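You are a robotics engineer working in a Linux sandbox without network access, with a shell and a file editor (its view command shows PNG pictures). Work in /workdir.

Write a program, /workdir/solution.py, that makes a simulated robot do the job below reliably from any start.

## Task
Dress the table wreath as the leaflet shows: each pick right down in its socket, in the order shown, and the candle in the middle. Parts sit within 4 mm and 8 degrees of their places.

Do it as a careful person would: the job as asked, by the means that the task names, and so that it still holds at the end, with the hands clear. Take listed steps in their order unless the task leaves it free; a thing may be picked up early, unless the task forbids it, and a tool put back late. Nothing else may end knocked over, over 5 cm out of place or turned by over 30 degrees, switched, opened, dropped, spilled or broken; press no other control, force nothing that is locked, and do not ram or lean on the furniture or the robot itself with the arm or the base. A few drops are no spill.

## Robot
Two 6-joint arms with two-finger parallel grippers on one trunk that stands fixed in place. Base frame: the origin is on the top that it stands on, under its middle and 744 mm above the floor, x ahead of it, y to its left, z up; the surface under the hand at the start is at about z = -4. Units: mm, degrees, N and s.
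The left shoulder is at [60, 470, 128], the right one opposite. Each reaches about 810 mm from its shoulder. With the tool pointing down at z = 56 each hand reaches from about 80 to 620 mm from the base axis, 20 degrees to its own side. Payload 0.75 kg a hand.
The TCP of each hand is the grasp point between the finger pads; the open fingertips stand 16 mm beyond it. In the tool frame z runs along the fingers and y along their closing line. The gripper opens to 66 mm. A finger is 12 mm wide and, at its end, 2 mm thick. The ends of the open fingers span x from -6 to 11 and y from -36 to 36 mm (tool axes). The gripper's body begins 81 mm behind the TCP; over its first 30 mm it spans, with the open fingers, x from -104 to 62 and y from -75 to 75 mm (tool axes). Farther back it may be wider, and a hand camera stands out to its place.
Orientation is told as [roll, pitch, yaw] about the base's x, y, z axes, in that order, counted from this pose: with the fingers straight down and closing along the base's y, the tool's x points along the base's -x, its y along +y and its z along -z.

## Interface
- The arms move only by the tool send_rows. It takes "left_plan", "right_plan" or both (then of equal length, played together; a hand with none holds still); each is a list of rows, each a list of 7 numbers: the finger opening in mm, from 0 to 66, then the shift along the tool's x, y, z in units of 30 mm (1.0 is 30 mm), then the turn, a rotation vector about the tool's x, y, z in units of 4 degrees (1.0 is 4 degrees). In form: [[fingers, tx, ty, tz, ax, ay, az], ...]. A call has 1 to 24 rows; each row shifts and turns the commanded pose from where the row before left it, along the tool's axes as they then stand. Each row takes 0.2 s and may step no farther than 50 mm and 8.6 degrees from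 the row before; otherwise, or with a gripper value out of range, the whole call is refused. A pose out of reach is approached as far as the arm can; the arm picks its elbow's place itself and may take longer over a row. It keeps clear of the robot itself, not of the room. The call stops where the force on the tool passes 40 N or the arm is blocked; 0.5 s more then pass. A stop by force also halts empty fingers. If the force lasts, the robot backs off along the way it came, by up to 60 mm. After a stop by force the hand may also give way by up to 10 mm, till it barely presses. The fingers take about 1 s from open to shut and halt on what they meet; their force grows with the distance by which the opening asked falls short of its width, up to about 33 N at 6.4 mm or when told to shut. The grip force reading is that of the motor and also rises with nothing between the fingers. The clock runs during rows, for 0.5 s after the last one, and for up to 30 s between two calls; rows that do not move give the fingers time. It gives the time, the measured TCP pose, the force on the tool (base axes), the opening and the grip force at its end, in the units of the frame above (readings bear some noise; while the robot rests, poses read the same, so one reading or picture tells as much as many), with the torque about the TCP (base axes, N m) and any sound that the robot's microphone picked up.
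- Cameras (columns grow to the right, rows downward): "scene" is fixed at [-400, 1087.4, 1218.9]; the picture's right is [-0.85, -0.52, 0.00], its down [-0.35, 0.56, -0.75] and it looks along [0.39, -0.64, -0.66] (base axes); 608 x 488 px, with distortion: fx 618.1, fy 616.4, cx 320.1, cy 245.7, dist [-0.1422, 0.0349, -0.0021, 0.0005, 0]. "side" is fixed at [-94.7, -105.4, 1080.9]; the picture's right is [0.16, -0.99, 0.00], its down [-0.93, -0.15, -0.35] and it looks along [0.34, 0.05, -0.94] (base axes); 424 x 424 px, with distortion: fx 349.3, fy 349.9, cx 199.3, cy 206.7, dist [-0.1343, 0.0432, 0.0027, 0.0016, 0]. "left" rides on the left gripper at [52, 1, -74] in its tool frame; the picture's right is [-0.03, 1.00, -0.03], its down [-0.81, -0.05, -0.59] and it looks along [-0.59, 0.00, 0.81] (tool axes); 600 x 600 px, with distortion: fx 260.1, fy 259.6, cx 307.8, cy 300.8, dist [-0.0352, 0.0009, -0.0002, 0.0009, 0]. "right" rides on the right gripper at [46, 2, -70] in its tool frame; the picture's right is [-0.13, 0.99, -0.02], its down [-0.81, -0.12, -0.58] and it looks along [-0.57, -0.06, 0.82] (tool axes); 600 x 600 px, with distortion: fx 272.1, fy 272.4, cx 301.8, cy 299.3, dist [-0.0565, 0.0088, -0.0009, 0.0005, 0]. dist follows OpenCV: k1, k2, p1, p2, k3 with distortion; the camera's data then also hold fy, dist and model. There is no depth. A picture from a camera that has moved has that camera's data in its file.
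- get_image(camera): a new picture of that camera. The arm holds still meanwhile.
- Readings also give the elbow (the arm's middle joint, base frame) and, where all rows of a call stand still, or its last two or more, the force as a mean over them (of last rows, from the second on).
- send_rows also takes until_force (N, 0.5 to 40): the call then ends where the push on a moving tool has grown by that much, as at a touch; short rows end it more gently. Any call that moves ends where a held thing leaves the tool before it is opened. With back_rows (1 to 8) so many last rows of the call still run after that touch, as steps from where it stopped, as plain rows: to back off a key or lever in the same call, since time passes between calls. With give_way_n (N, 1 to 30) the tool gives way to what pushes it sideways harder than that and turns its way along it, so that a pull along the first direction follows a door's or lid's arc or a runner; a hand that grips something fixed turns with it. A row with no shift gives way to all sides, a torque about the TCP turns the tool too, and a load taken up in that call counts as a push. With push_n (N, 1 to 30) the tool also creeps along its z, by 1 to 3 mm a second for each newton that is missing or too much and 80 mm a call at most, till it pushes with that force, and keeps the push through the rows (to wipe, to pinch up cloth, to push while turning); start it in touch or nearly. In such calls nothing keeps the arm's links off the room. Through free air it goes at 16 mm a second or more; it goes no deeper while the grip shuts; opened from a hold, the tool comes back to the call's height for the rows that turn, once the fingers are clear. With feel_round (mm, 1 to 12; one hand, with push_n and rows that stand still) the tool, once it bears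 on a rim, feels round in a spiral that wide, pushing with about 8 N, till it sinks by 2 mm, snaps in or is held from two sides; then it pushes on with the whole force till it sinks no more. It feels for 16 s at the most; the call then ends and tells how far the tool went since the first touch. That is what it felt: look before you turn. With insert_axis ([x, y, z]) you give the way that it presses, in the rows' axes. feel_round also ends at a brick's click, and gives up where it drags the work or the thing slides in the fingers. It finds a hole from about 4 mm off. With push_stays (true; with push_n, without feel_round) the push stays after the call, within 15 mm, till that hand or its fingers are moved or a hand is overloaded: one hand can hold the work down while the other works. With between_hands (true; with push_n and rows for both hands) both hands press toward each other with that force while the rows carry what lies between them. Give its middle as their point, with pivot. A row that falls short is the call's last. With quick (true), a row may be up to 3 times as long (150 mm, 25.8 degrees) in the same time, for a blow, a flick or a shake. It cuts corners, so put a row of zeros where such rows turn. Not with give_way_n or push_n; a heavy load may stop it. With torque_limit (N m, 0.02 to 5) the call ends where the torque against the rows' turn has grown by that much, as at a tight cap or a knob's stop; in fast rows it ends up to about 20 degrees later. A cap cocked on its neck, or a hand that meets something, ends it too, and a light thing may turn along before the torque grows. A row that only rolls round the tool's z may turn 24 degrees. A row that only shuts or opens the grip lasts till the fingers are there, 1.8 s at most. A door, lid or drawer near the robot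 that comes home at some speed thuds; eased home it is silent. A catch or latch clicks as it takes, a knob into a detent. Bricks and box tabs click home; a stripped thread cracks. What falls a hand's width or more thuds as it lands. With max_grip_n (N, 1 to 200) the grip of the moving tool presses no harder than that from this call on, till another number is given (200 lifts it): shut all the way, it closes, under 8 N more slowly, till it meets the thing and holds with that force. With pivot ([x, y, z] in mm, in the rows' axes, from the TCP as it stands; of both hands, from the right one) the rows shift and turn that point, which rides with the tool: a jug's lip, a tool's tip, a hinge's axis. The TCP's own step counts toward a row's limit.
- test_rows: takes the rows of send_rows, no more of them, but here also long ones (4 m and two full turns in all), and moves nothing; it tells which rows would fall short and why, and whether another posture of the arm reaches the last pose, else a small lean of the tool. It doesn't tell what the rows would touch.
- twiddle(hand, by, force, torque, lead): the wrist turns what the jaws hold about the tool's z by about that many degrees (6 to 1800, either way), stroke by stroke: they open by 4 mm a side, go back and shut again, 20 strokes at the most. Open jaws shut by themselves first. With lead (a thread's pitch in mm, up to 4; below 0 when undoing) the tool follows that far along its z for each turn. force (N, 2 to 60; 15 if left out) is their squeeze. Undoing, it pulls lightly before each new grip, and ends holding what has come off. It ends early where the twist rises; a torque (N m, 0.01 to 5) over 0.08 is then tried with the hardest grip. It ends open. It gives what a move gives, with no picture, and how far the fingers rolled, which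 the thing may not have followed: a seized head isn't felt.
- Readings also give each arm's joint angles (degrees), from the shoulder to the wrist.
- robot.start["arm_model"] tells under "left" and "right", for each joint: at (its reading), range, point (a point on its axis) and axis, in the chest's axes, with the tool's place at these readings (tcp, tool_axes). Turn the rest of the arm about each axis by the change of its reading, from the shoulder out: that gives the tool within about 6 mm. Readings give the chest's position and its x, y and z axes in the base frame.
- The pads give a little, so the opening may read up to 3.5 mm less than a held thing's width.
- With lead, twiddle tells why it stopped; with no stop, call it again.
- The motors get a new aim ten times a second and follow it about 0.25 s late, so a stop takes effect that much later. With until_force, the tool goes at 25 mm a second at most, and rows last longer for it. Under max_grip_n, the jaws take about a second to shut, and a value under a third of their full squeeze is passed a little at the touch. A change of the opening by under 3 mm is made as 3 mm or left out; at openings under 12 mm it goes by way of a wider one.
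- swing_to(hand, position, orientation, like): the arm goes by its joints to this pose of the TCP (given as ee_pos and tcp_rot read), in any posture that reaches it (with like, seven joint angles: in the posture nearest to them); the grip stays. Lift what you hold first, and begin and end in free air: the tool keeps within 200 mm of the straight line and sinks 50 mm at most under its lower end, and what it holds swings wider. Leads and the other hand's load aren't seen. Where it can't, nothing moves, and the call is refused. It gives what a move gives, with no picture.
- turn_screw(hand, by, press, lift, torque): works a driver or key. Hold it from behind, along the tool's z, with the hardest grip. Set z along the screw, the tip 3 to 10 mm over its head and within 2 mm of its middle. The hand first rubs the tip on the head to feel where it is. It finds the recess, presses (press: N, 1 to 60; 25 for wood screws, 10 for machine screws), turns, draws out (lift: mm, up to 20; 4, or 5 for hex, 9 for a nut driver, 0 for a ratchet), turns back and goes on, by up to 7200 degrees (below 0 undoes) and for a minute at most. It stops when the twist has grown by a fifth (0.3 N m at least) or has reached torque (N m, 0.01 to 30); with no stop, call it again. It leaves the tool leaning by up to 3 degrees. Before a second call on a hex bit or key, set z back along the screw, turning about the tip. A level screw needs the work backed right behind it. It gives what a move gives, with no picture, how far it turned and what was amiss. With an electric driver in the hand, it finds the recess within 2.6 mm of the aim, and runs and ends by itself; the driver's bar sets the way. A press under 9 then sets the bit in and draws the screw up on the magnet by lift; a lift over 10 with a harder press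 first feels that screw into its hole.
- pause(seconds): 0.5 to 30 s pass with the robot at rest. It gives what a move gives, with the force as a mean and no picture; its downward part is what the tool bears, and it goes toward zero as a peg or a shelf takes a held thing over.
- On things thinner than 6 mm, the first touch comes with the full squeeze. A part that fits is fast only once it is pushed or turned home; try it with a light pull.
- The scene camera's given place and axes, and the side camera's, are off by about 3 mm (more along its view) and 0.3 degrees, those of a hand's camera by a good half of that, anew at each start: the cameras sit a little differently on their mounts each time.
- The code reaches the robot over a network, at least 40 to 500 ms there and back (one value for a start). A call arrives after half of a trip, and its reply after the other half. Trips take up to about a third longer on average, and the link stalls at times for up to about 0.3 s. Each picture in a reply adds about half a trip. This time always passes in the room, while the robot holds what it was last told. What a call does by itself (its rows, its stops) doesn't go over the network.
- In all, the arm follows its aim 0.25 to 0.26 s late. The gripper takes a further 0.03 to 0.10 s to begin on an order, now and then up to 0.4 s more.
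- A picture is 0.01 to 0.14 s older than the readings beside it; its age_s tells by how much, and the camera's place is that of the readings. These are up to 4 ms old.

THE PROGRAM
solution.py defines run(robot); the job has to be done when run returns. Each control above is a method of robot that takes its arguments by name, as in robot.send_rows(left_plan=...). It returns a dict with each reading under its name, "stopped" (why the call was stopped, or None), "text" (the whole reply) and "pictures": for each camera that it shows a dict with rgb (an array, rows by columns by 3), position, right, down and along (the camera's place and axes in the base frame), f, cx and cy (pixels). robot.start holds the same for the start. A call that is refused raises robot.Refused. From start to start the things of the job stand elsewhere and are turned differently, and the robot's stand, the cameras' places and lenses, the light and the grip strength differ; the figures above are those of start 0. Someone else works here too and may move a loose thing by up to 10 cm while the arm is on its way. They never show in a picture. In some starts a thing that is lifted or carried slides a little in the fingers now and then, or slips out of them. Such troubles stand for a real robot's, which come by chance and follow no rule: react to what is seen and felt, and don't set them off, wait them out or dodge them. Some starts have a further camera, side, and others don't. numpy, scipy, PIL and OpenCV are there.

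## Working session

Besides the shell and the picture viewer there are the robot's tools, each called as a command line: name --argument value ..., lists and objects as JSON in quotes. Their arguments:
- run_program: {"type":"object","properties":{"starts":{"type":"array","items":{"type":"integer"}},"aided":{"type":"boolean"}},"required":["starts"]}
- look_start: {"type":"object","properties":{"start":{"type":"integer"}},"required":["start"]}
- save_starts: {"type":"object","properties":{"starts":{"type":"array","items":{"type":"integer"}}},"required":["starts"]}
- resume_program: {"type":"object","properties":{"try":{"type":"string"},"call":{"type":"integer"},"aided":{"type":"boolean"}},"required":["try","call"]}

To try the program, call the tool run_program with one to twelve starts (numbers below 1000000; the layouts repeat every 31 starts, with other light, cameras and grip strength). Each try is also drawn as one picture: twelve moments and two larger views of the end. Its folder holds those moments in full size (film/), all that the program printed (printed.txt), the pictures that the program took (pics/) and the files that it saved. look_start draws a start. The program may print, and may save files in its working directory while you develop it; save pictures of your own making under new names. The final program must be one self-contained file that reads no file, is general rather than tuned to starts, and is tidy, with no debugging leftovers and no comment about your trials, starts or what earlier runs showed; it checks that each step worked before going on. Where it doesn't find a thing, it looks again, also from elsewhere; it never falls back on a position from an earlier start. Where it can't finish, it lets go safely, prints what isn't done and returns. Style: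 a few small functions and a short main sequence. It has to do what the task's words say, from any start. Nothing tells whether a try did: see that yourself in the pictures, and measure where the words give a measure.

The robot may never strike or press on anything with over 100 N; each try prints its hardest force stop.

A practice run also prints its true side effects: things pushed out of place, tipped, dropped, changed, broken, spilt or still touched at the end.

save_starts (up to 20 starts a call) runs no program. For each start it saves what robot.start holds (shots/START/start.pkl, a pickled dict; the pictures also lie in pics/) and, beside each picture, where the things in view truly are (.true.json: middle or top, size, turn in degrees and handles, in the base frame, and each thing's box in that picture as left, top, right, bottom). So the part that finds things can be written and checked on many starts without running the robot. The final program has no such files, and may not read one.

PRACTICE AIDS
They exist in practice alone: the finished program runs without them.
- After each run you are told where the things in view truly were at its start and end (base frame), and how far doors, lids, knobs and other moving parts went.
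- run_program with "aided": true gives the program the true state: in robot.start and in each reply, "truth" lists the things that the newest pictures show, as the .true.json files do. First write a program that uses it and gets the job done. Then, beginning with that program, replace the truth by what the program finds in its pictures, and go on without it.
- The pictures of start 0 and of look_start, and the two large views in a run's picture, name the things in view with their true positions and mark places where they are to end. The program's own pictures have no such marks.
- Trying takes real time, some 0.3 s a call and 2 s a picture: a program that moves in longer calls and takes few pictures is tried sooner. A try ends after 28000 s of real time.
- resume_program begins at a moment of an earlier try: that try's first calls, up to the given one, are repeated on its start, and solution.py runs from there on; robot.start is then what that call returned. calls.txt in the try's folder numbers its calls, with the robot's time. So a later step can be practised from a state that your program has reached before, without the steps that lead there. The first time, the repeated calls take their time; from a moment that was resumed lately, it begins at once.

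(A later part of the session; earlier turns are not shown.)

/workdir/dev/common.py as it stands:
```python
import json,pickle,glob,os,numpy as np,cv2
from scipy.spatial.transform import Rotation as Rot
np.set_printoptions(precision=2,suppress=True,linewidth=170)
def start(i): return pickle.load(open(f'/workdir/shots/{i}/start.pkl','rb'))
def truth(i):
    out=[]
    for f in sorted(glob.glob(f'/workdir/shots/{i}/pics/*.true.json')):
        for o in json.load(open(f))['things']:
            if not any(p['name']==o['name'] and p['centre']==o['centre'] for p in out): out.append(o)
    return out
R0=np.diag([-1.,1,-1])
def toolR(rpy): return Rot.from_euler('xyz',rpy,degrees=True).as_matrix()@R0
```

```bash
cd /workdir; ls -R runs/003_start0 | head -20; head -90 runs/003_start0/printed.txt | cut -c1-260; grep -v small runs/003_start0/printed.txt | tail -13; head -5 runs/003_start0/calls.txt
```

```text
runs/003_start0:
calls.txt
film
film.png
log.pkl
pics
printed.txt
solution.py

runs/003_start0/film:
00_0s.png
01_12s.png
02_19s.png
03_30s.png
04_40s.png
05_53s.png
06_59s.png
07_72s.png
08_83s.png
09_94s.png
taken
dict_keys(['stopped', 'text', 'taken', 'truth', 'pictures'])
 left t 0.9 cmd [289.6  15.3 219.3] err [0. 0. 0.] [0. 0. 0.] F [0.2, -0.6, 0.7] op 66.1 0.1 None []
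t: 0.9
left_ee_pos: [289.6, 15.3, 219.3]
left_tcp_rot: [0.9, 0.4, 0.0]
left_contact_force: [0.2, -0.6, 0.7]
left_mean force: [0.61, -0.66, 0.55]
left_torque: [-0.03, 0.02, -0.01]
left_opening: 66.1
left_finger_force: 0.1
left_joint angles: [63.2, 36.0, 0.0, 37.8, 0.0, 107.1, 63.2]
left_elbow: [161.1, 269.9, 336.0]
right_ee_pos: [395.2, -470.6, 212.5]
right_tcp_rot: [0.1, 0.7, 0.0]
right_contact_force: [3.7, 0.4, 2.9]
right_mean force: [3.2, -0.03, 2.52]
right_torque: [-0.01, 0.2, -0.05]
right_opening: 66.1
right_finger_force: 0.2
right_joint angles: [-0.2, -4.0, 0.0, 97.7, 0.1, 87.1, -0.2]
right_elbow: [98.1, -469.9, 430.9]
left joints allow a turn about the tool's z of: [230.0, -110.0]
chest position: [-0.2, -0.2, 128.0]
chest axes: [[1.0, 0.0, 0.0], [0.0, 1.0, 0.0], [0.0, 0.0, 1.0]]
dict_keys(['stopped', 'text', 't', 'left_ee_pos', 'left_tcp_rot', 'left_contact_force', 'left_mean force', 'left_torque', 'left_opening', 'left_finger_force', 'left_joint angles', 'left_elbow', 'right_ee_pos', 'right_tcp_rot', 'right_contact_force', 'right_mea
 left t 1.7 cmd [289.6  15.3 219.3] err [0. 0. 0.] [0. 0. 0.] F [0.6, -1.3, 0.9] op 66.1 0.0 None []
 left t 2.8 cmd [290.   0. 220.] err [-1.  11.5  3.4] [  0.1 -19.1  -0.2] F [-3.0, 4.0, -0.9] op 66.1 0.0 None []
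 left t 5.3 cmd [260.  60. 200.] err [  7.1  10.8 -17.5] [  1.7 -18.    0.3] F [5.9, -13.1, 4.0] op 66.1 0.0 None []
 left t 6.7 cmd [260. 100. 250.] err [ -9.    9.7 -12.9] [  1.3 -17.9  -0.1] F [3.9, -8.6, 3.7] op 66.1 0.0 None []
 left t 8.4 cmd [220. 200. 200.] err [  9.4  11.4 -18.4] [  0.9 -18.5  -0.3] F [0.7, -5.9, 2.3] op 66.1 0.0 None []
 left t 9.6 cmd [200. 200. 170.] err [ 21.9  12.7 -21.4] [  0.4 -18.4   0.4] F [2.6, -6.4, 1.5] op 66.1 0.1 None []
 left t 12.3 cmd [260.  60. 200.] err [ 6.3 17.1 -5.7] [ -0.4 -18.7   0.5] F [-2.9, 8.5, -3.2] op 66.1 0.1 None []
 left t 14.7 cmd [330.  30. 200.] err [ 1.9 14.1 17.1] [ -0.2 -18.8   0.1] F [-5.5, 10.7, -4.7] op 66.1 0.0 None []
 left t 18.6 cmd [260.  60. 200.] err [  7.1  11.3 -17.1] [  1.4 -18.1  -0.5] F [4.5, -10.2, 2.4] op 66.1 0.2 None []
 left t 21.9 cmd [200. -30. 180.] err [ 18.9  17.3 -23.4] [  0.1 -18.8  -0.4] F [-2.3, 11.6, -3.5] op 66.1 0.1 None []
 left t 24.1 cmd [260. -50. 170.] err [14.7 14.  -4.6] [  0.1 -19.   -0.9] F [-4.0, 14.4, -5.1] op 66.1 0.1 None []
 left t 27.2 cmd [250.  30. 140.] err [ 26.3  11.6 -17.2] [  1.6 -18.2  -0. ] F [4.0, -11.1, 1.4] op 66.1 0.0 None []
small left t 28.1 cmd [252.  30. 140.] err [ 25.3  12.3 -17. ] [  1.8 -18.2  -0.3] F [1.8, -8.0, -0.7] op 66.1 0.2 None []
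small left t 28.8 cmd [254.  30. 140.] err [ 24.5  13.  -17.1] [  1.9 -18.2  -0.4] F [1.0, -5.4, -1.5] op 66.1 0.1 None []
small left t 29.6 cmd [256.  30. 140.] err [ 24.2  13.8 -17.1] [  1.9 -18.2  -0.4] F [-0.4, -1.7, -3.0] op 66.1 0.0 None []
small left t 30.3 cmd [258.  30. 140.] err [ 24.3  14.5 -16.7] [  2.  -18.2  -0.4] F [-1.3, 3.4, -4.0] op 66.1 0.1 None []
small left t 31.1 cmd [256.  30. 140.] err [ 26.4  14.5 -16.6] [  1.9 -18.2  -0.4] F [1.0, -5.3, -0.4] op 66.1 0.0 None []
small left t 31.9 cmd [254.  30. 140.] err [ 27.8  14.1 -16.4] [  1.9 -18.2  -0.3] F [2.9, -7.4, -0.4] op 66.1 0.0 None []
small left t 32.6 cmd [252.  30. 140.] err [ 27.6  12.9 -16.9] [  1.7 -18.2  -0.3] F [4.5, -11.5, -0.1] op 66.1 0.1 None []
small left t 33.4 cmd [250.  30. 140.] err [ 28.3  12.2 -17. ] [  1.6 -18.2  -0.2] F [3.9, -9.6, 1.1] op 66.1 0.1 None []
small left t 34.1 cmd [250.  32. 140.] err [ 27.1  12.1 -17.7] [  1.8 -18.2  -0.4] F [4.0, -10.9, 0.2] op 66.1 0.2 None []
small left t 34.9 cmd [250.  34. 140.] err [ 26.5  12.3 -17.9] [  1.8 -18.2  -0.5] F [3.4, -11.2, 1.4] op 66.1 0.1 None []
small left t 35.7 cmd [250.  36. 140.] err [ 26.1  11.7 -18.2] [  1.7 -18.2  -0.5] F [3.1, -10.9, 1.4] op 66.1 0.0 None []
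small left t 36.5 cmd [250.  38. 140.] err [ 25.8  10.6 -17.8] [  1.7 -18.2  -0.5] F [3.1, -10.4, 0.5] op 66.1 0.1 None []
small left t 37.2 cmd [250.  36. 140.] err [ 25.9  12.7 -17.8] [  1.7 -18.2  -0.5] F [1.8, -6.3, -0.2] op 66.1 0.1 None []
small left t 38.0 cmd [250.  34. 140.] err [ 25.9  14.6 -17.7] [  1.7 -18.2  -0.5] F [-1.1, 3.1, -4.2] op 66.1 0.0 None []
small left t 38.7 cmd [250.  32. 140.] err [ 26.6  14.9 -15.1] [  1.3 -18.3  -0.4] F [-0.9, 4.2, -4.0] op 66.1 0.1 None []
small left t 39.5 cmd [250.  30. 140.] err [ 26.6  15.2 -12.6] [  0.9 -18.5  -0.3] F [-0.6, 6.7, -2.8] op 66.1 0.1 None []
small left t 40.3 cmd [250.  30. 144.] err [ 25.3  15.1 -14.7] [  1.2 -18.4  -0.3] F [-0.7, 5.2, -5.1] op 66.1 0.0 None []
small left t 41.0 cmd [250.  30. 148.] err [ 24.9  14.9 -16.4] [  1.3 -18.4  -0.3] F [-1.0, 3.9, -4.1] op 66.1 0.1 None []
small left t 41.8 cmd [250.  30. 152.] err [ 23.3  14.6 -18.6] [  1.6 -18.4  -0.3] F [-0.8, 3.4, -5.3] op 66.1 0.1 None []
small left t 42.6 cmd [250.  30. 156.] err [ 21.7  14.7 -20.7] [  1.9 -18.4  -0.3] F [0.0, 2.6, -5.0] op 66.1 0.1 None []
small left t 43.3 cmd [250.  30. 152.] err [ 21.9  13.8 -16.4] [  1.6 -18.4  -0.4] F [1.2, -5.1, 0.0] op 66.1 0.0 None []
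small left t 44.1 cmd [250.  30. 148.] err [ 23.4  12.4 -12.5] [  1.1 -18.6  -0.3] F [2.7, -5.5, 1.0] op 66.1 0.1 None []
small left t 44.9 cmd [250.  30. 144.] err [24.4 11.8 -9.1] [  0.8 -18.6  -0.3] F [1.0, -5.9, 1.7] op 66.1 0.0 None []
small left t 45.6 cmd [250.  30. 140.] err [25.1 11.2 -6. ] [  0.5 -18.7  -0.4] F [0.5, -5.7, 2.3] op 66.1 0.0 None []
 left t 48.8 cmd [300. 330. 230.] err [-3.6 11.2  2.5] [ -0.  -18.7  -0.2] F [4.7, -4.9, 2.3] op 66.1 0.0 None []
 right t 53.3 cmd [290.   0. 220.] err [  9.2 -37.9  -5.6] [-0.1 -3.1 -0.2] F [-6.4, -7.3, -2.9] op 66.1 0.0 None []
 right t 55.7 cmd [260. -60. 200.] err [  9.8 -34.3 -17.6] [-1.9 -2.  -0.4] F [7.3, 13.1, 3.2] op 66.1 0.1 None []
 right t 57.0 cmd [ 260. -100.  250.] err [  5.  -33.2 -13. ] [-1.7 -2.2 -0.1] F [4.4, 8.0, 4.3] op 66.1 0.1 None []
 right t 58.7 cmd [ 220. -200.  200.] err [  7.1 -35.8 -10.8] [-1.  -2.4  0. ] F [2.8, 5.3, 3.1] op 66.1 0.0 None []
 right t 60.0 cmd [ 200. -200.  170.] err [ 10.8 -37.1  -9.4] [-0.9 -2.5  0.1] F [3.3, 4.5, 2.3] op 66.1 0.1 None []
 right t 62.6 cmd [260. -60. 200.] err [  5.3 -39.9  -6.5] [-0.3 -2.8 -0.6] F [-3.4, -7.7, -4.0] op 66.1 0.1 None []
 right t 64.9 cmd [330. -30. 200.] err [  3.8 -36.9  -2.9] [-0.4 -3.  -0.3] F [-6.4, -10.4, -5.2] op 66.1 0.0 None []
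 right t 68.8 cmd [260. -60. 200.] err [  8.9 -36.  -16. ] [-1.6 -2.3  0.3] F [5.1, 9.2, 3.3] op 66.1 0.1 None []
 right t 72.1 cmd [200.  30. 180.] err [  9.3 -40.   -9.7] [-0.7 -3.   0.1] F [-2.8, -11.7, -4.1] op 66.1 0.2 None []
 right t 74.3 cmd [260.  50. 170.] err [  7.7 -38.4  -6.5] [-0.7 -3.   0.4] F [-5.2, -13.5, -4.8] op 66.1 0.1 None []
 right t 77.4 cmd [250. -30. 140.] err [ 11.1 -34.7 -16.8] [-1.6 -2.5 -0.1] F [4.0, 10.1, 0.8] op 66.1 0.1 None []
small right t 78.3 cmd [252. -30. 140.] err [ 10.6 -35.4 -16.7] [-1.6 -2.5  0.1] F [3.0, 7.9, 0.5] op 66.1 0.2 None []
small right t 79.0 cmd [254. -30. 140.] err [  9.8 -36.2 -16.8] [-1.6 -2.5  0.1] F [1.0, 2.5, -1.6] op 66.1 0.0 None []
small right t 80.0 cmd [256. -30. 140.] err [  9.5 -36.8 -16.7] [-1.6 -2.4  0.1] F [-1.0, -0.7, -2.5] op 66.1 0.0 None []
small right t 80.8 cmd [258. -30. 140.] err [  9.  -37.8 -16.7] [-1.7 -2.4  0.1] F [-1.2, -1.4, -2.5] op 66.1 0.0 None []
small right t 81.6 cmd [256. -30. 140.] err [ 11.1 -37.8 -16.7] [-1.7 -2.4  0.1] F [2.4, 2.1, -1.5] op 66.1 0.1 None []
small right t 82.3 cmd [254. -30. 140.] err [ 11.9 -37.  -16.7] [-1.6 -2.4  0.1] F [3.9, 7.9, 0.1] op 66.1 0.1 None []
small right t 83.1 cmd [252. -30. 140.] err [ 12.6 -36.6 -16.8] [-1.6 -2.4  0.1] F [5.2, 7.0, -0.3] op 66.1 0.0 None []
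small right t 83.9 cmd [250. -30. 140.] err [ 12.8 -36.6 -17.2] [-1.7 -2.4  0.1] F [5.7, 9.3, 1.0] op 66.1 0.1 None []
small right t 84.6 cmd [250. -28. 140.] err [ 12.6 -38.5 -17.2] [-1.7 -2.4  0.1] F [1.6, 2.2, -2.2] op 66.1 0.0 None []
small right t 85.4 cmd [250. -26. 140.] err [ 12.  -40.2 -17.4] [-1.7 -2.4  0.1] F [-1.7, -3.4, -2.9] op 66.1 0.0 None []
small right t 86.1 cmd [250. -24. 140.] err [ 11.7 -39.5 -14.5] [-1.3 -2.6  0.1] F [-2.4, -6.0, -3.1] op 66.1 0.1 None []
small right t 86.9 cmd [250. -22. 140.] err [ 10.9 -40.  -12.6] [-1.1 -2.7  0.1] F [-1.7, -6.3, -3.7] op 66.1 0.2 None []
small right t 87.7 cmd [250. -24. 140.] err [ 10.8 -37.9 -12.6] [-1.1 -2.7  0.1] F [0.4, 0.7, -0.8] op 66.1 0.0 None []
small right t 88.4 cmd [250. -26. 140.] err [ 10.8 -36.  -12.6] [-1.1 -2.7  0.1] F [3.6, 6.7, 0.9] op 66.1 0.1 None []
small right t 89.2 cmd [250. -28. 140.] err [ 10.  -35.3 -14.4] [-1.5 -2.5  0.1] F [4.2, 7.5, 2.0] op 66.1 0.1 None []
small right t 90.0 cmd [250. -30. 140.] err [  9.8 -35.3 -17.3] [-1.7 -2.4  0.1] F [3.9, 10.1, 2.1] op 66.1 0.1 None []
 left t 48.8 cmd [300. 330. 230.] err [-3.6 11.2  2.5] [ -0.  -18.7  -0.2] F [4.7, -4.9, 2.3] op 66.1 0.0 None []
 right t 53.3 cmd [290.   0. 220.] err [  9.2 -37.9  -5.6] [-0.1 -3.1 -0.2] F [-6.4, -7.3, -2.9] op 66.1 0.0 None []
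 right t 55.7 cmd [260. -60. 200.] err [  9.8 -34.3 -17.6] [-1.9 -2.  -0.4] F [7.3, 13.1, 3.2] op 66.1 0.1 None []
 right t 57.0 cmd [ 260. -100.  250.] err [  5.  -33.2 -13. ] [-1.7 -2.2 -0.1] F [4.4, 8.0, 4.3] op 66.1 0.1 None []
 right t 58.7 cmd [ 220. -200.  200.] err [  7.1 -35.8 -10.8] [-1.  -2.4  0. ] F [2.8, 5.3, 3.1] op 66.1 0.0 None []
 right t 60.0 cmd [ 200. -200.  170.] err [ 10.8 -37.1  -9.4] [-0.9 -2.5  0.1] F [3.3, 4.5, 2.3] op 66.1 0.1 None []
 right t 62.6 cmd [260. -60. 200.] err [  5.3 -39.9  -6.5] [-0.3 -2.8 -0.6] F [-3.4, -7.7, -4.0] op 66.1 0.1 None []
 right t 64.9 cmd [330. -30. 200.] err [  3.8 -36.9  -2.9] [-0.4 -3.  -0.3] F [-6.4, -10.4, -5.2] op 66.1 0.0 None []
 right t 68.8 cmd [260. -60. 200.] err [  8.9 -36.  -16. ] [-1.6 -2.3  0.3] F [5.1, 9.2, 3.3] op 66.1 0.1 None []
 right t 72.1 cmd [200.  30. 180.] err [  9.3 -40.   -9.7] [-0.7 -3.   0.1] F [-2.8, -11.7, -4.1] op 66.1 0.2 None []
 right t 74.3 cmd [260.  50. 170.] err [  7.7 -38.4  -6.5] [-0.7 -3.   0.4] F [-5.2, -13.5, -4.8] op 66.1 0.1 None []
 right t 77.4 cmd [250. -30. 140.] err [ 11.1 -34.7 -16.8] [-1.6 -2.5 -0.1] F [4.0, 10.1, 0.8] op 66.1 0.1 None []
 right t 99.3 cmd [ 300. -330.  230.] err [  2.9 -33.6  -4.6] [-0.2 -2.5  0.1] F [4.4, 2.5, 2.3] op 66.1 0.1 None []
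1 0.1 s get_image
2 0.9 s send_rows
3 1.7 s send_rows
4 2.8 s send_rows
5 2.9 s get_image
```

View /workdir/runs/003_start0/film.png

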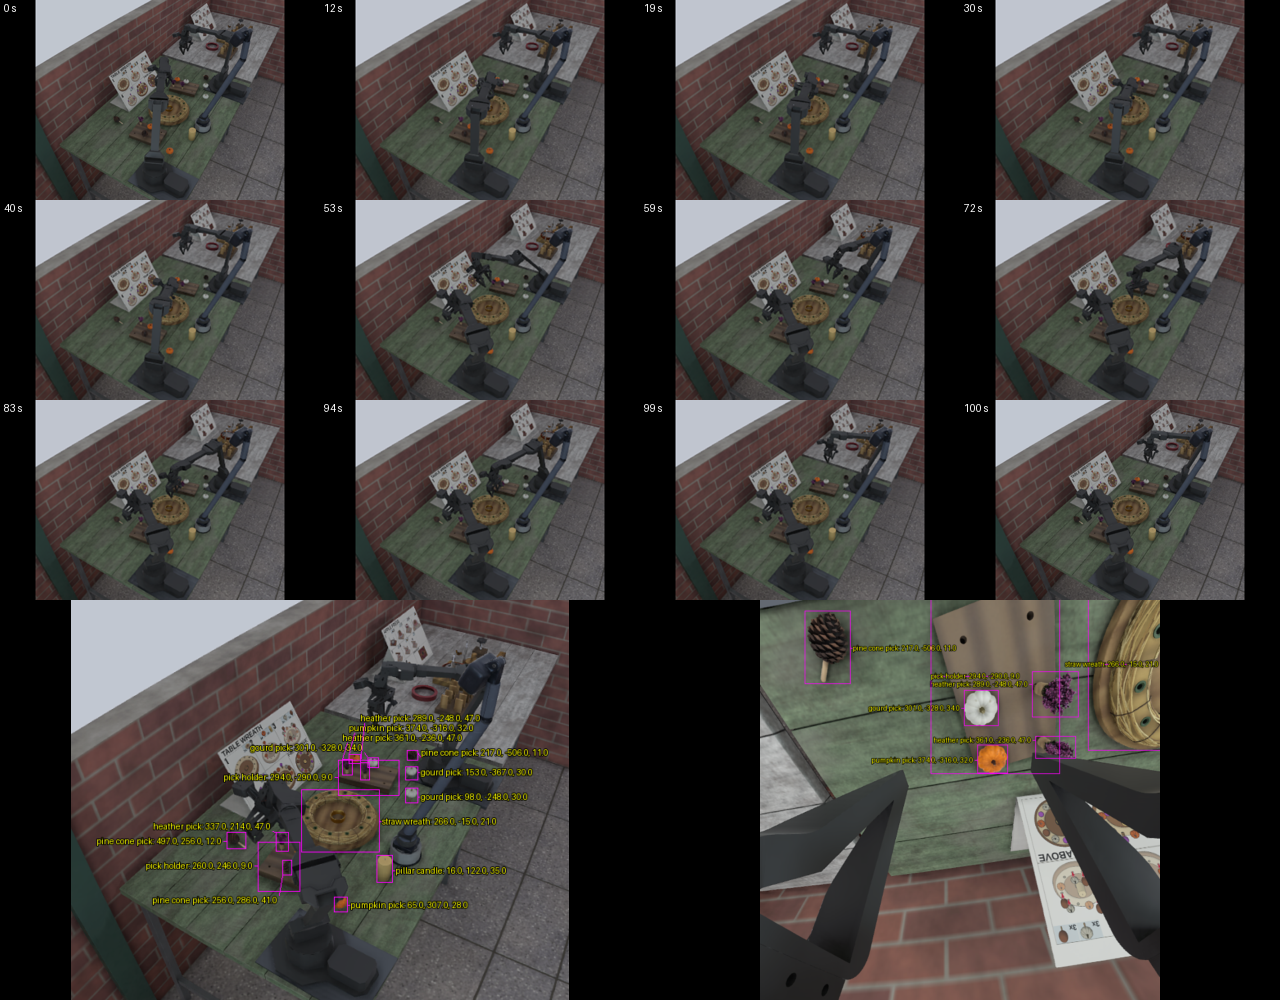

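```bash
cd /workdir/dev && python3 -c "
from common import *
L=pickle.load(open('../runs/003_start0/log.pkl','rb'))
t=L[1][3]['text'].split('\n'); print([x for x in t if not x.startswith('right')], L[1][3].keys())
print([x for x in L[13][3]['text'].split('\n') if not x.startswith('left')])
print(L[1][2]['text'][:600])
print(L[1][2]['truth'][:2])
ims=[L[i][2]['pictures'][L[i][1]]['rgb'][:,:,::-1] for i in (4,5,11,16,17,23)]
cv2.imwrite('a.png',np.vstack([np.hstack(ims[:3]),np.hstack(ims[3:])]))
for i in range(0,31,3):
    s=start(i); m=s['arm_model']
    for h in ('left','right'):
        P=np.array(m[h]['point']); print(i,h,P[1],s['chest position'],np.linalg.norm(P[3]-P[1]).round(1),np.linalg.norm(P[5]-P[3]).round(1),np.linalg.norm(m[h]['tcp']-P[5]).round(1), np.array(m[h]['tcp'])+s['chest position']-s[h+'_ee_pos'],s[h+'_ee_pos'],s[h+'_tcp_rot'])
"
```

```text
['t: 2.8', 'left_ee_pos: [289.0, 11.5, 223.4]', 'left_tcp_rot: [0.1, 10.9, -0.2]', 'left_contact_force: [-3.0, 4.0, -0.9]', 'left_torque: [-0.11, -0.16, 0.01]', 'left_opening: 66.1', 'left_finger_force: 0.0', 'left_joint angles: [59.8, 48.1, 0.0, 15.1, 11.1, 122.0, 65.1]', 'left_elbow: [192.0, 243.0, 284.2]', 'left hand out of reach, approached as far as the arm can: row 3 (row 3: joint 5 at its end (1 is at the shoulder); short by 4.0 mm and 5.0 degrees)', "left joints allow a turn about the tool's z of: [240.0, -110.0]", 'chest position: [-0.2, -0.2, 128.0]', 'chest axes: [[1.0, 0.0, 0.0], [0.0, 1.0, 0.0], [0.0, 0.0, 1.0]]'] dict_keys(['stopped', 'text', 't', 'left_ee_pos', 'left_tcp_rot', 'left_contact_force', 'left_torque', 'left_opening', 'left_finger_force', 'left_joint angles', 'left_elbow', 'left hand out of reach, approached as far as the arm can', 'right_ee_pos', 'right_tcp_rot', 'right_contact_force', 'right_torque',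 'right_opening', 'right_finger_force', 'right_joint angles', 'right_elbow', "left joints allow a turn about the tool's z of", 'chest position', 'chest axes', 'truth', 'pictures'])
['t: 53.3', 'right_ee_pos: [299.2, -37.9, 214.4]', 'right_tcp_rot: [-0.1, 26.9, -0.2]', 'right_contact_force: [-6.4, -7.3, -2.9]', 'right_torque: [0.14, -0.13, -0.06]', 'right_opening: 66.1', 'right_finger_force: 0.0', 'right_joint angles: [52.7, 48.5, 0.0, 19.9, 26.3, 125.6, 65.7]', 'right_elbow: [220.0, -259.9, 281.8]', 'right hand out of reach, approached as far as the arm can: row 19 (row 19: joint 5 at its end (1 is at the shoulder); short by 13.0 mm and 1.0 degrees)', "right joints allow a turn about the tool's z of: [110.0, -240.0]", 'chest position: [-0.2, -0.2, 128.0]', 'chest axes: [[1.0, 0.0, 0.0], [0.0, 1.0, 0.0], [0.0, 0.0, 1.0]]']
taken
[{'name': 'straw wreath', 'centre': [266.0, -15.0, 21.0], 'size': [285.0, 285.0, 49.0], 'yaw': -73.0, 'tilt': 0, 'foot_top_z': [-4.0, 45.0]}, {'name': 'pumpkin pick', 'centre': [65.0, 307.0, 28.0], 'size': [44.0, 44.0, 65.0], 'yaw': -102.0, 'tilt': 0, 'foot_top_z': [-4.0, 61.0]}]
0 left [ 60. 470.   0.] [-0.2, -0.2, 128.0] 305.8 300.0 199.7 [-0.2 -0.1  0.2] [289.6, 15.3, 219.3] [0.9, 0.4, 0.0]
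0 right [  60. -470.    0.] [-0.2, -0.2, 128.0] 305.9 300.0 199.7 [-0.1 -0.2  0.1] [395.2, -470.6, 212.6] [0.1, 0.7, 0.0]
3 left [ 60. 470.   0.] [-0.1, -0.2, 128.0] 305.9 300.0 199.7 [ 0.  -0.2  0. ] [339.4, 101.9, 263.4] [0.7, 0.5, -0.1]
3 right [  60. -470.    0.] [-0.1, -0.2, 128.0] 305.9 300.0 199.7 [ 0.  -0.2 -0.2] [330.4, -127.1, 224.5] [-0.5, 0.5, -0.1]
6 left [ 60. 470.   0.] [0.1, 0.2, 128.1] 305.8 300.0 199.7 [0.1 0.2 0.3] [348.9, 62.4, 221.1] [0.7, 0.5, 0.0]
6 right [  60. -470.    0.] [0.1, 0.2, 128.1] 305.9 300.0 199.7 [-0.1  0.2  0. ] [395.3, -470.8, 216.5] [-0.1, 0.7, 0.0]
9 left [ 60. 470.   0.] [-0.0, 0.0, 128.0] 305.9 300.0 199.8 [ 0.2 -0.1  0. ] [273.1, 225.2, 330.1] [0.3, 0.3, -0.1]
9 right [  60. -470.    0.] [-0.0, 0.0, 128.0] 305.8 300.0 199.7 [ 0.  -0.2  0. ] [352.4, -37.2, 215.4] [-0.7, 0.5, 0.1]
12 left [ 60. 470.   0.] [-0.1, -0.1, 128.0] 305.9 300.0 199.8 [-0.2  0.1 -0.2] [343.8, 87.8, 226.4] [0.6, 0.4, -0.1]
12 right [  60. -470.    0.] [-0.1, -0.1, 128.0] 305.9 300.0 199.7 [0.  0.1 0. ] [342.2, -240.1, 249.1] [-0.3, 0.4, 0.1]
15 left [ 60. 470.   0.] [0.0, -0.2, 128.0] 305.9 300.1 199.7 [ 0.1 -0.2 -0.1] [304.1, 182.0, 279.7] [0.5, 0.4, -0.1]
15 right [  60. -470.    0.] [0.0, -0.2, 128.0] 305.9 300.0 199.7 [-0.2 -0.3 -0.1] [332.4, -122.8, 225.5] [-0.7, 0.6, 0.0]
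18 left [ 60. 470.   0.] [0.1, -0.1, 127.9] 305.8 300.1 199.7 [ 0.2 -0.1 -0.3] [325.3, 139.8, 224.9] [0.6, 0.5, 0.0]
18 right [  60. -470.    0.] [0.1, -0.1, 127.9] 305.9 299.9 199.7 [ 0.2 -0.2 -0.1] [395.7, -470.1, 219.9] [-0.1, 0.6, 0.2]
21 left [ 60. 470.   0.] [0.0, 0.1, 128.0] 305.9 300.1 199.7 [0.1 0.  0.1] [320.1, 153.0, 261.4] [0.7, 0.4, 0.0]
21 right [  60. -470.    0.] [0.0, 0.1, 128.0] 305.9 300.0 199.7 [-0.3 -0.1 -0.1] [320.8, -151.0, 221.3] [-0.5, 0.2, 0.2]
24 left [ 60. 470.   0.] [-0.0, 0.1, 128.1] 305.9 300.0 199.7 [-0.1  0.1  0. ] [285.5, 210.9, 306.4] [0.5, 0.3, 0.0]
24 right [  60. -470.    0.] [-0.0, 0.1, 128.1] 305.9 300.0 199.7 [-0.1  0.   0.1] [290.1, 4.1, 220.9] [-0.7, 0.3, 0.1]
27 left [ 60. 470.   0.] [-0.3, -0.2, 128.0] 305.9 299.9 199.7 [-0.2 -0.1  0. ] [319.2, 154.1, 220.7] [0.5, 0.4, 0.0]
27 right [  60. -470.    0.] [-0.3, -0.2, 128.0] 305.9 300.0 199.7 [-0.3 -0.1  0. ] [324.8, -141.6, 219.9] [-0.6, 0.4, 0.0]
30 left [ 60. 470.   0.] [-0.1, -0.3, 128.1] 305.9 300.0 199.8 [-0.1 -0.3  0.1] [343.0, 90.1, 223.9] [0.6, 0.5, 0.0]
30 right [  60. -470.    0.] [-0.1, -0.3, 128.1] 305.9 300.1 199.7 [-0.1 -0.4  0.1] [395.5, -470.4, 218.7] [0.1, 0.6, 0.0]
```

View /workdir/dev/a.png

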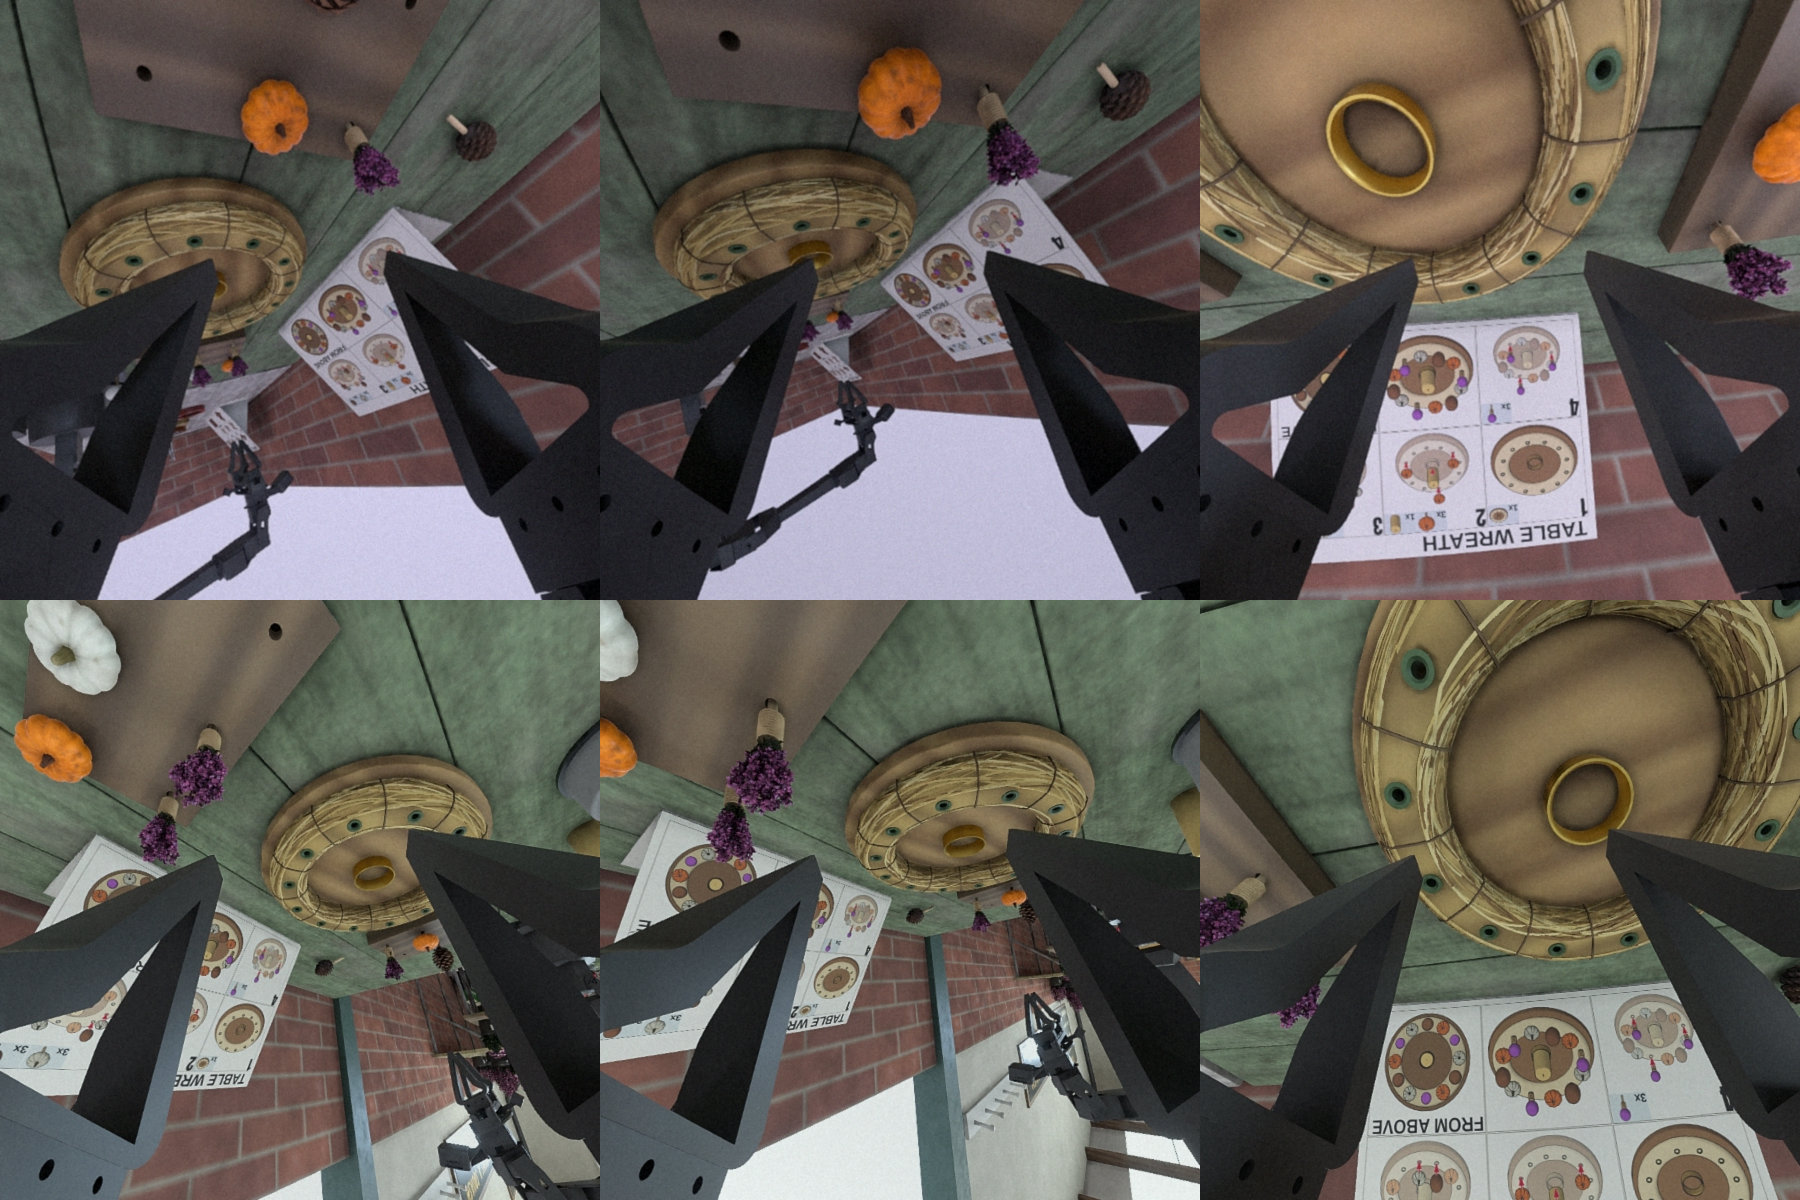

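```bash
cd /workdir/dev && cat >> common.py <<'E'
def KD(p): return np.array([[p['f'],0,p['cx']],[0,p['fy'],p['cy']],[0,0,1]]),np.array(p['dist'],float)
def camT(p):
    T=np.eye(4);u,_,v=np.linalg.svd(np.array([p['right'],p['down'],p['along']]).T);T[:3,:3]=u@v;T[:3,3]=p['position'];return T
def green_blobs(rgb):
    im=cv2.GaussianBlur(rgb.astype(np.float32),(0,0),0.9)+6
    g=np.log(im[...,1]/im[...,0])
    bg=cv2.medianBlur(np.clip(g*200+128,0,255).astype(np.uint8),61).astype(np.float32)/200-0.64
    top=g-cv2.morphologyEx(cv2.GaussianBlur(g,(0,0),1.5),cv2.MORPH_OPEN,np.ones((41,41),np.uint8))
    n,lab,st,c=cv2.connectedComponentsWithStats((top>0.22).astype(np.uint8))
    out=[]
    for i in range(1,n):
        if st[i,4]<12 or st[i,0]==0 or st[i,1]==0 or st[i,0]+st[i,2]==600: continue
        cs,_=cv2.findContours((lab==i).astype(np.uint8),cv2.RETR_EXTERNAL,cv2.CHAIN_APPROX_NONE)
        h=cv2.convexHull(cs[0]);m=cv2.moments(h)
        if m['m00']<8 or cv2.contourArea(cs[0])<0.85*m['m00']: continue
        out.append((m['m10']/m['m00'],m['m01']/m['m00'],m['m00']))
    return np.array(out).reshape(-1,3)
E
cat > an1.py <<'E'
from common import *
from scipy.optimize import least_squares
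def solve(p,w,rr=0.385,hh=1.0):
    D=w['size'][0];a=np.radians(w['yaw']+30*np.arange(12));z=w['foot_top_z'][0]+D*0.1725*hh
    S=np.c_[w['centre'][0]+rr*D*np.cos(a),w['centre'][1]+rr*D*np.sin(a),np.full(12,z)]
    b=green_blobs(p['rgb']);K,d=KD(p);T=camT(p)
    if len(b)<5: return
    n=cv2.undistortPointsIter(b[:,None,:2].copy(),K,d,None,None,(3,50,1e-6))[:,0];r=np.c_[n,np.ones(len(n))]@T[:3,:3].T
    P=T[:3,3]+r*((z-T[2,3])/r[:,2])[:,None]
    best=None
    for i in range(len(P)):
        for k in range(12):
            sh=S[k]-P[i]
            if np.linalg.norm(sh)>45: continue
            dd=np.linalg.norm((P+sh)[:,None]-S[None],axis=2);ok=dd.min(0)<15
            sc=np.clip(15-dd.min(0),0,None).sum()
            if best is None or sc>best[0]: best=(sc,ok,dd.argmin(0))
    if best is None or best[1].sum()<5: return
    ok,idx=best[1:]
    Ti=np.linalg.inv(T);rv=cv2.Rodrigues(Ti[:3,:3])[0];tv=Ti[:3,3:].copy()
    for th in (5,2,1.5,1.5):
        if ok.sum()<5: return
        _,rv,tv=cv2.solvePnP(S[ok],b[idx[ok],:2].copy(),K,d,rv,tv,True)
        uv=cv2.projectPoints(S,rv,tv,K,d)[0][:,0];dd=np.linalg.norm(b[:,None,:2]-uv[None],axis=2);ok=dd.min(0)<th;idx=dd.argmin(0)
    Ti[:3,:3]=cv2.Rodrigues(rv)[0];Ti[:3,3]=tv[:,0]
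    return np.linalg.inv(Ti),ok,b[idx,:2],np.sqrt((dd.min(0)[ok]**2).mean())
if __name__=='__main__':
  L=pickle.load(open('../runs/003_start0/log.pkl','rb'));w=truth(0)[0]
  for tag,c,o,st in L:
    if c not in('left','right'): continue
    p=o['pictures'][c];r=solve(p,w)
    if r is None: continue
    E=r[0]@np.linalg.inv(camT(p));tcp=np.array(st[c+'_ee_pos'])
    print(c,r[1].sum(),round(r[3],2),'dTCP',E[:3,:3]@tcp+E[:3,3]-tcp,'dR',Rot.from_matrix(E[:3,:3]).as_rotvec(degrees=True),st[c+'_joint angles'])
  for i in range(12):
    s=start(i);w=truth(i)[0]
    for c in('left','right'):
        p=s['pictures'][c];r=solve(p,w)
        if r is None or r[1].sum()<7: continue
        E=r[0]@np.linalg.inv(camT(p));tcp=np.array(s[c+'_ee_pos'])
        print(i,c,r[1].sum(),round(r[3],2),'dTCP',E[:3,:3]@tcp+E[:3,3]-tcp,'dR',Rot.from_matrix(E[:3,:3]).as_rotvec(degrees=True))
E
python3 an1.py
```

```text
left 10 0.21 dTCP [ 0.49 -0.76  2.17] dR [ 0.76 -0.86 -0.09] [63.2, 36.0, 0.0, 37.8, 0.0, 107.1, 63.2]
left 11 0.13 dTCP [ 0.39 -1.16  1.83] dR [ 0.87 -0.71 -0.01] [59.8, 48.1, 0.0, 15.1, 11.1, 122.0, 65.1]
left 9 0.1 dTCP [ 0.45 -0.23  2.55] dR [ 0.45 -1.11 -0.29] [68.5, 29.2, 0.0, 59.2, -14.1, 106.4, 9.5]
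left 10 0.21 dTCP [-0.38  0.34  3.77] dR [ 0.4  -1.25 -0.17] [70.4, 5.3, 0.0, 83.6, -17.4, 86.4, 10.7]
left 6 0.22 dTCP [0.54 2.47 2.49] dR [ 0.01 -1.02 -0.29] [69.0, -25.3, 0.0, 129.7, -24.8, 51.2, 17.1]
left 5 0.18 dTCP [0.34 2.18 3.06] dR [ 0.21 -0.88 -0.44] [71.0, -30.5, 0.0, 146.2, -45.1, 29.4, 39.3]
left 10 0.52 dTCP [-0.41  0.08  3.15] dR [ 0.18 -1.06 -0.29] [70.1, 11.5, 0.0, 83.7, -17.8, 78.5, -46.9]
left 10 0.12 dTCP [ 0.48 -0.9   2.89] dR [ 0.23 -0.7  -0.26] [64.0, 23.5, 0.0, 61.4, -16.8, 86.5, -106.2]
left 10 0.21 dTCP [-0.06 -0.36  2.56] dR [ 0.36 -1.2  -0.32] [70.2, 14.0, 0.0, 82.2, -17.8, 79.4, 12.3]
left 9 0.24 dTCP [-0.98 -1.1   1.75] dR [ 0.62 -1.02 -0.28] [78.9, 27.9, 0.0, 65.9, -18.6, 83.0, 110.3]
left 9 0.18 dTCP [-0.4  -1.75  1.47] dR [ 0.77 -0.71 -0.2 ] [73.5, 37.1, 0.0, 48.5, -18.1, 88.8, 152.1]
left 6 0.13 dTCP [ 0.34 -0.68  1.15] dR [ 0.54 -1.34 -0.42] [70.5, 22.3, 0.0, 81.2, -18.5, 72.7, 75.4]
right 11 0.52 dTCP [-1.87 -2.59  9.09] dR [2.39 1.3  0.67] [52.7, 48.5, 0.0, 19.9, 26.3, 125.6, 65.7]
right 10 0.19 dTCP [-3.39 -1.56  3.97] dR [1.74 2.15 0.24] [61.6, 29.9, 0.0, 58.0, -1.8, 112.8, 2.1]
right 11 0.18 dTCP [-5.02 -2.2   5.44] dR [1.61 1.75 0.45] [60.1, 7.1, 0.0, 79.4, -2.8, 94.0, 0.0]
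right 7 0.42 dTCP [-5.66 -2.28  4.76] dR [ 1.42  1.26 -0.31] [55.0, -26.1, 0.0, 125.1, -0.8, 60.6, -5.3]
right 5 0.15 dTCP [-4.39 -5.77  5.93] dR [ 0.93  1.11 -0.49] [57.6, -35.7, 0.0, 141.8, -1.1, 38.5, -2.7]
right 11 0.15 dTCP [-3.6  -0.82  4.7 ] dR [1.46 1.78 0.11] [62.2, 11.9, 0.0, 81.2, -2.7, 85.9, -57.1]
right 10 0.15 dTCP [-1.85 -0.44  5.14] dR [1.65 1.48 0.52] [56.9, 25.7, 0.0, 59.7, -2.8, 93.3, -113.0]
right 10 0.1 dTCP [-3.97 -2.03  4.58] dR [1.52 1.86 0.16] [62.1, 13.9, 0.0, 80.2, -2.8, 86.2, 2.0]
right 11 0.13 dTCP [-5.79 -0.23  4.01] dR [1.2  2.09 0.3 ] [73.3, 25.4, 0.0, 65.3, -3.0, 89.1, 103.1]
right 10 0.12 dTCP [-4.22  0.7   4.19] dR [1.43 1.9  0.53] [67.8, 35.8, 0.0, 49.2, -3.1, 94.5, 147.1]
right 7 0.16 dTCP [-5.02 -1.91  3.3 ] dR [ 1.55  1.83 -0.26] [64.9, 20.5, 0.0, 82.1, -3.0, 77.9, 65.7]
0 left 10 0.19 dTCP [ 0.22 -0.51  2.22] dR [ 0.69 -0.94 -0.09]
1 left 10 0.35 dTCP [-8.57 -4.27  7.96] dR [-3.6  -0.34  0.6 ]
1 right 10 0.09 dTCP [-1.02  4.98  3.49] dR [ 0.96 -1.59  5.02]
2 left 9 0.17 dTCP [1.72 5.71 6.24] dR [1.96 0.25 0.92]
2 right 11 0.17 dTCP [0.3  2.18 1.94] dR [ 0.31 -1.96  5.79]
3 left 9 0.3 dTCP [-1.02  0.38  3.93] dR [-0.58 -0.18  2.22]
3 right 11 0.46 dTCP [ 6.69 -1.37  2.29] dR [-4.28 -3.76  3.59]
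5 left 11 0.26 dTCP [-2.95  6.73  6.46] dR [-0.05  2.68  0.01]
5 right 12 0.2 dTCP [0.42 1.65 8.06] dR [-3.01 -5.48 -1.98]
7 right 8 0.12 dTCP [ 1.71 -6.    7.3 ] dR [0.26 2.33 1.72]
8 left 8 0.12 dTCP [4.66 1.03 1.95] dR [ 2.89 -2.24 -4.35]
9 left 10 0.16 dTCP [-4.75  5.06  4.02] dR [-0.91  3.22  2.12]
9 right 8 0.11 dTCP [-2.28  6.76  2.29] dR [ 0.06 -2.08 -3.45]
10 left 7 0.07 dTCP [ 1.37 -1.27  2.86] dR [ 2.01 -2.98  0.14]
11 right 9 0.3 dTCP [ 0.44 -7.51  4.79] dR [-2.51  0.55  1.53]
```

```bash
cd /workdir && cat > dev/probe_lib.py <<'E'
import pickle, time, numpy as np, cv2
from scipy.spatial.transform import Rotation as Rot
np.set_printoptions(precision=2,suppress=True,linewidth=170)
R0=np.diag([-1.,1,-1])
def toolR(rpy): return Rot.from_euler('xyz',rpy,degrees=True).as_matrix()@R0
def rpyof(R): return Rot.from_matrix(R@R0).as_euler('xyz',degrees=True)
def turn(ax,a): return Rot.from_euler(ax,a,degrees=True).as_matrix()
def pose(R,p):
    T=np.eye(4);T[:3,:3]=R;T[:3,3]=p;return T
def aim(az,tilt): return turn('ZY',[az,180-tilt])
LOG=[];MOV=[]
UP,FORE,HAND,BEND=305.85,300.,199.7,11.23
def fk(S,q):
    e=S+turn('ZY',[q[0],q[1]+BEND])[:,2]*UP
    F=turn('ZY',[q[0],q[1]+q[2]]);R=F@turn('ZYZ',q[3:])
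    return pose(R,e+F[:,2]*FORE+R[:,2]*HAND)
def ik(S,T):
    w=T[:3,3]-HAND*T[:3,2]-S;d=np.linalg.norm(w)
    a1=np.degrees(np.arctan2(w[1],w[0]));pol=np.degrees(np.arccos(w[2]/d))
    a=np.degrees(np.arccos((UP**2+d*d-FORE**2)/(2*UP*d)));b=np.degrees(np.arccos((FORE**2+d*d-UP**2)/(2*FORE*d)))
    M=turn('ZY',[a1,pol+b]).T@T[:3,:3]
    return np.r_[a1,pol-a-BEND,a+b+BEND,Rot.from_matrix(M).as_euler('ZYZ',degrees=True)]
SH={'left':np.array([60,470,128.]),'right':np.array([60,-470,128.])}
class H:
    def __init__(s,robot,n):
        s.r=robot;s.n=n;s.S=SH[n];s.sg=np.array([-1,1,1,-1,1,-1]) if n=='left' else np.ones(6);s.take(robot.start);s.g=66;s.qc=s.q.copy()
    def take(s,o):
        s.o=o;s.T=pose(toolR(o[s.n+'_tcp_rot']),o[s.n+'_ee_pos']);s.q=ik(s.S,s.T)
    def swing(s,q):
        T=fk(s.S,q)
        s.take(s.r.swing_to(hand=s.n,position=T[:3,3].tolist(),orientation=rpyof(T[:3,:3]).tolist(),like=np.insert(q*s.sg,2,0).tolist()));s.qc=np.array(q,float)
        MOV.append(('swing',s.n,s.qc.copy(),s.q.copy(),s.o))
    def rows(s,qs,tag='',**kw):
        rows=[];A=fk(s.S,s.qc)
        for q in qs:
            B=fk(s.S,q);D=np.linalg.inv(A)@B;A=B
            rows.append([float(x) for x in (s.g,*(D[:3,3]/30),*(Rot.from_matrix(D[:3,:3]).as_rotvec(degrees=True)/4))])
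        s.qc=np.array(qs[-1],float)
        for i in range(0,len(rows),24):
            s.take(s.r.send_rows(**{s.n+'_plan':rows[i:i+24]},**kw))
            if s.o['stopped'] or 'reach' in s.o['text']: print('!!',tag,s.o['stopped'],[x for x in s.o['text'].split('\n') if 'reach' in x])
        MOV.append((tag,s.n,s.qc.copy(),s.q.copy(),s.o))
    def goq(s,q,step=5.,still=0,tag='',**kw):
        q=np.array(q,float);d=q-s.qc
        n=int(np.ceil(max(np.abs(d[:3]).sum()*1.6,np.abs(d).sum()/1.5,1e-3)/step))
        s.rows([s.qc+d*(i+1)/n for i in range(n)]+[q]*still,tag,**kw)
    def go(s,T,**kw): s.goq(ik(s.S,T),**kw)
    def pic(s,tag='',cam=None):
        o=s.r.get_image(camera=cam or s.n);LOG.append((tag,cam or s.n,o,s.o,s.qc.copy()));return o
def save(): pickle.dump(LOG,open('log.pkl','wb'));pickle.dump(MOV,open('mov.pkl','wb'))
E
cat dev/probe_lib.py > solution.py; cat >> solution.py <<'E'
def run(robot):
  try:
    L=H(robot,'left');R=H(robot,'right')
    w=np.array(robot.start['truth'][0]['centre'])
    rng=np.random.default_rng(0)
    for h in (L,R):
        h.swing(h.q);h.goq([0,-30,110,0,90,0])
    for h in (L,R):
        d=w-h.S;az=np.degrees(np.arctan2(d[1],d[0]))
        n=0
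        while n<16:
            Rm=aim(az+rng.uniform(-40,40),rng.uniform(-15,40))@turn('Z',rng.uniform(-150,150)*(n%2))
            look=Rm@np.array([-.2,0,1]);p=np.r_[w[:2]+rng.uniform(-30,30,2),50]-look*rng.uniform(130,260)
            if p[2]<170 or p[0]>400 or p[0]<170: continue
            try:
                with np.errstate(invalid='raise'): q=ik(h.S,pose(Rm,p))
            except Exception: continue
            if not(20<q[4]<118 and q[2]>25 and abs(q[5])<165): continue
            n+=1;h.goq(q,still=1,tag='cal');h.pic('cal')
        u=d[:2]/np.linalg.norm(d[:2])
        q0=ik(h.S,pose(aim(az,20),np.r_[w[:2]-70*u,170]));h.goq(q0,still=2)
        for j in range(6):
            for k,s in enumerate([3,0]+[-.3]*7+[-1,0]+[.3]*7+[-2]):
                q=h.qc.copy();q[j]+=s;h.goq(q,tag=f'j{j}')
                if k in(1,10) and j<6: h.pic(f'j{j}')
        h.goq([0,-30,110,0,90,0])
  finally: save()
E
```

```text
(no output)
```

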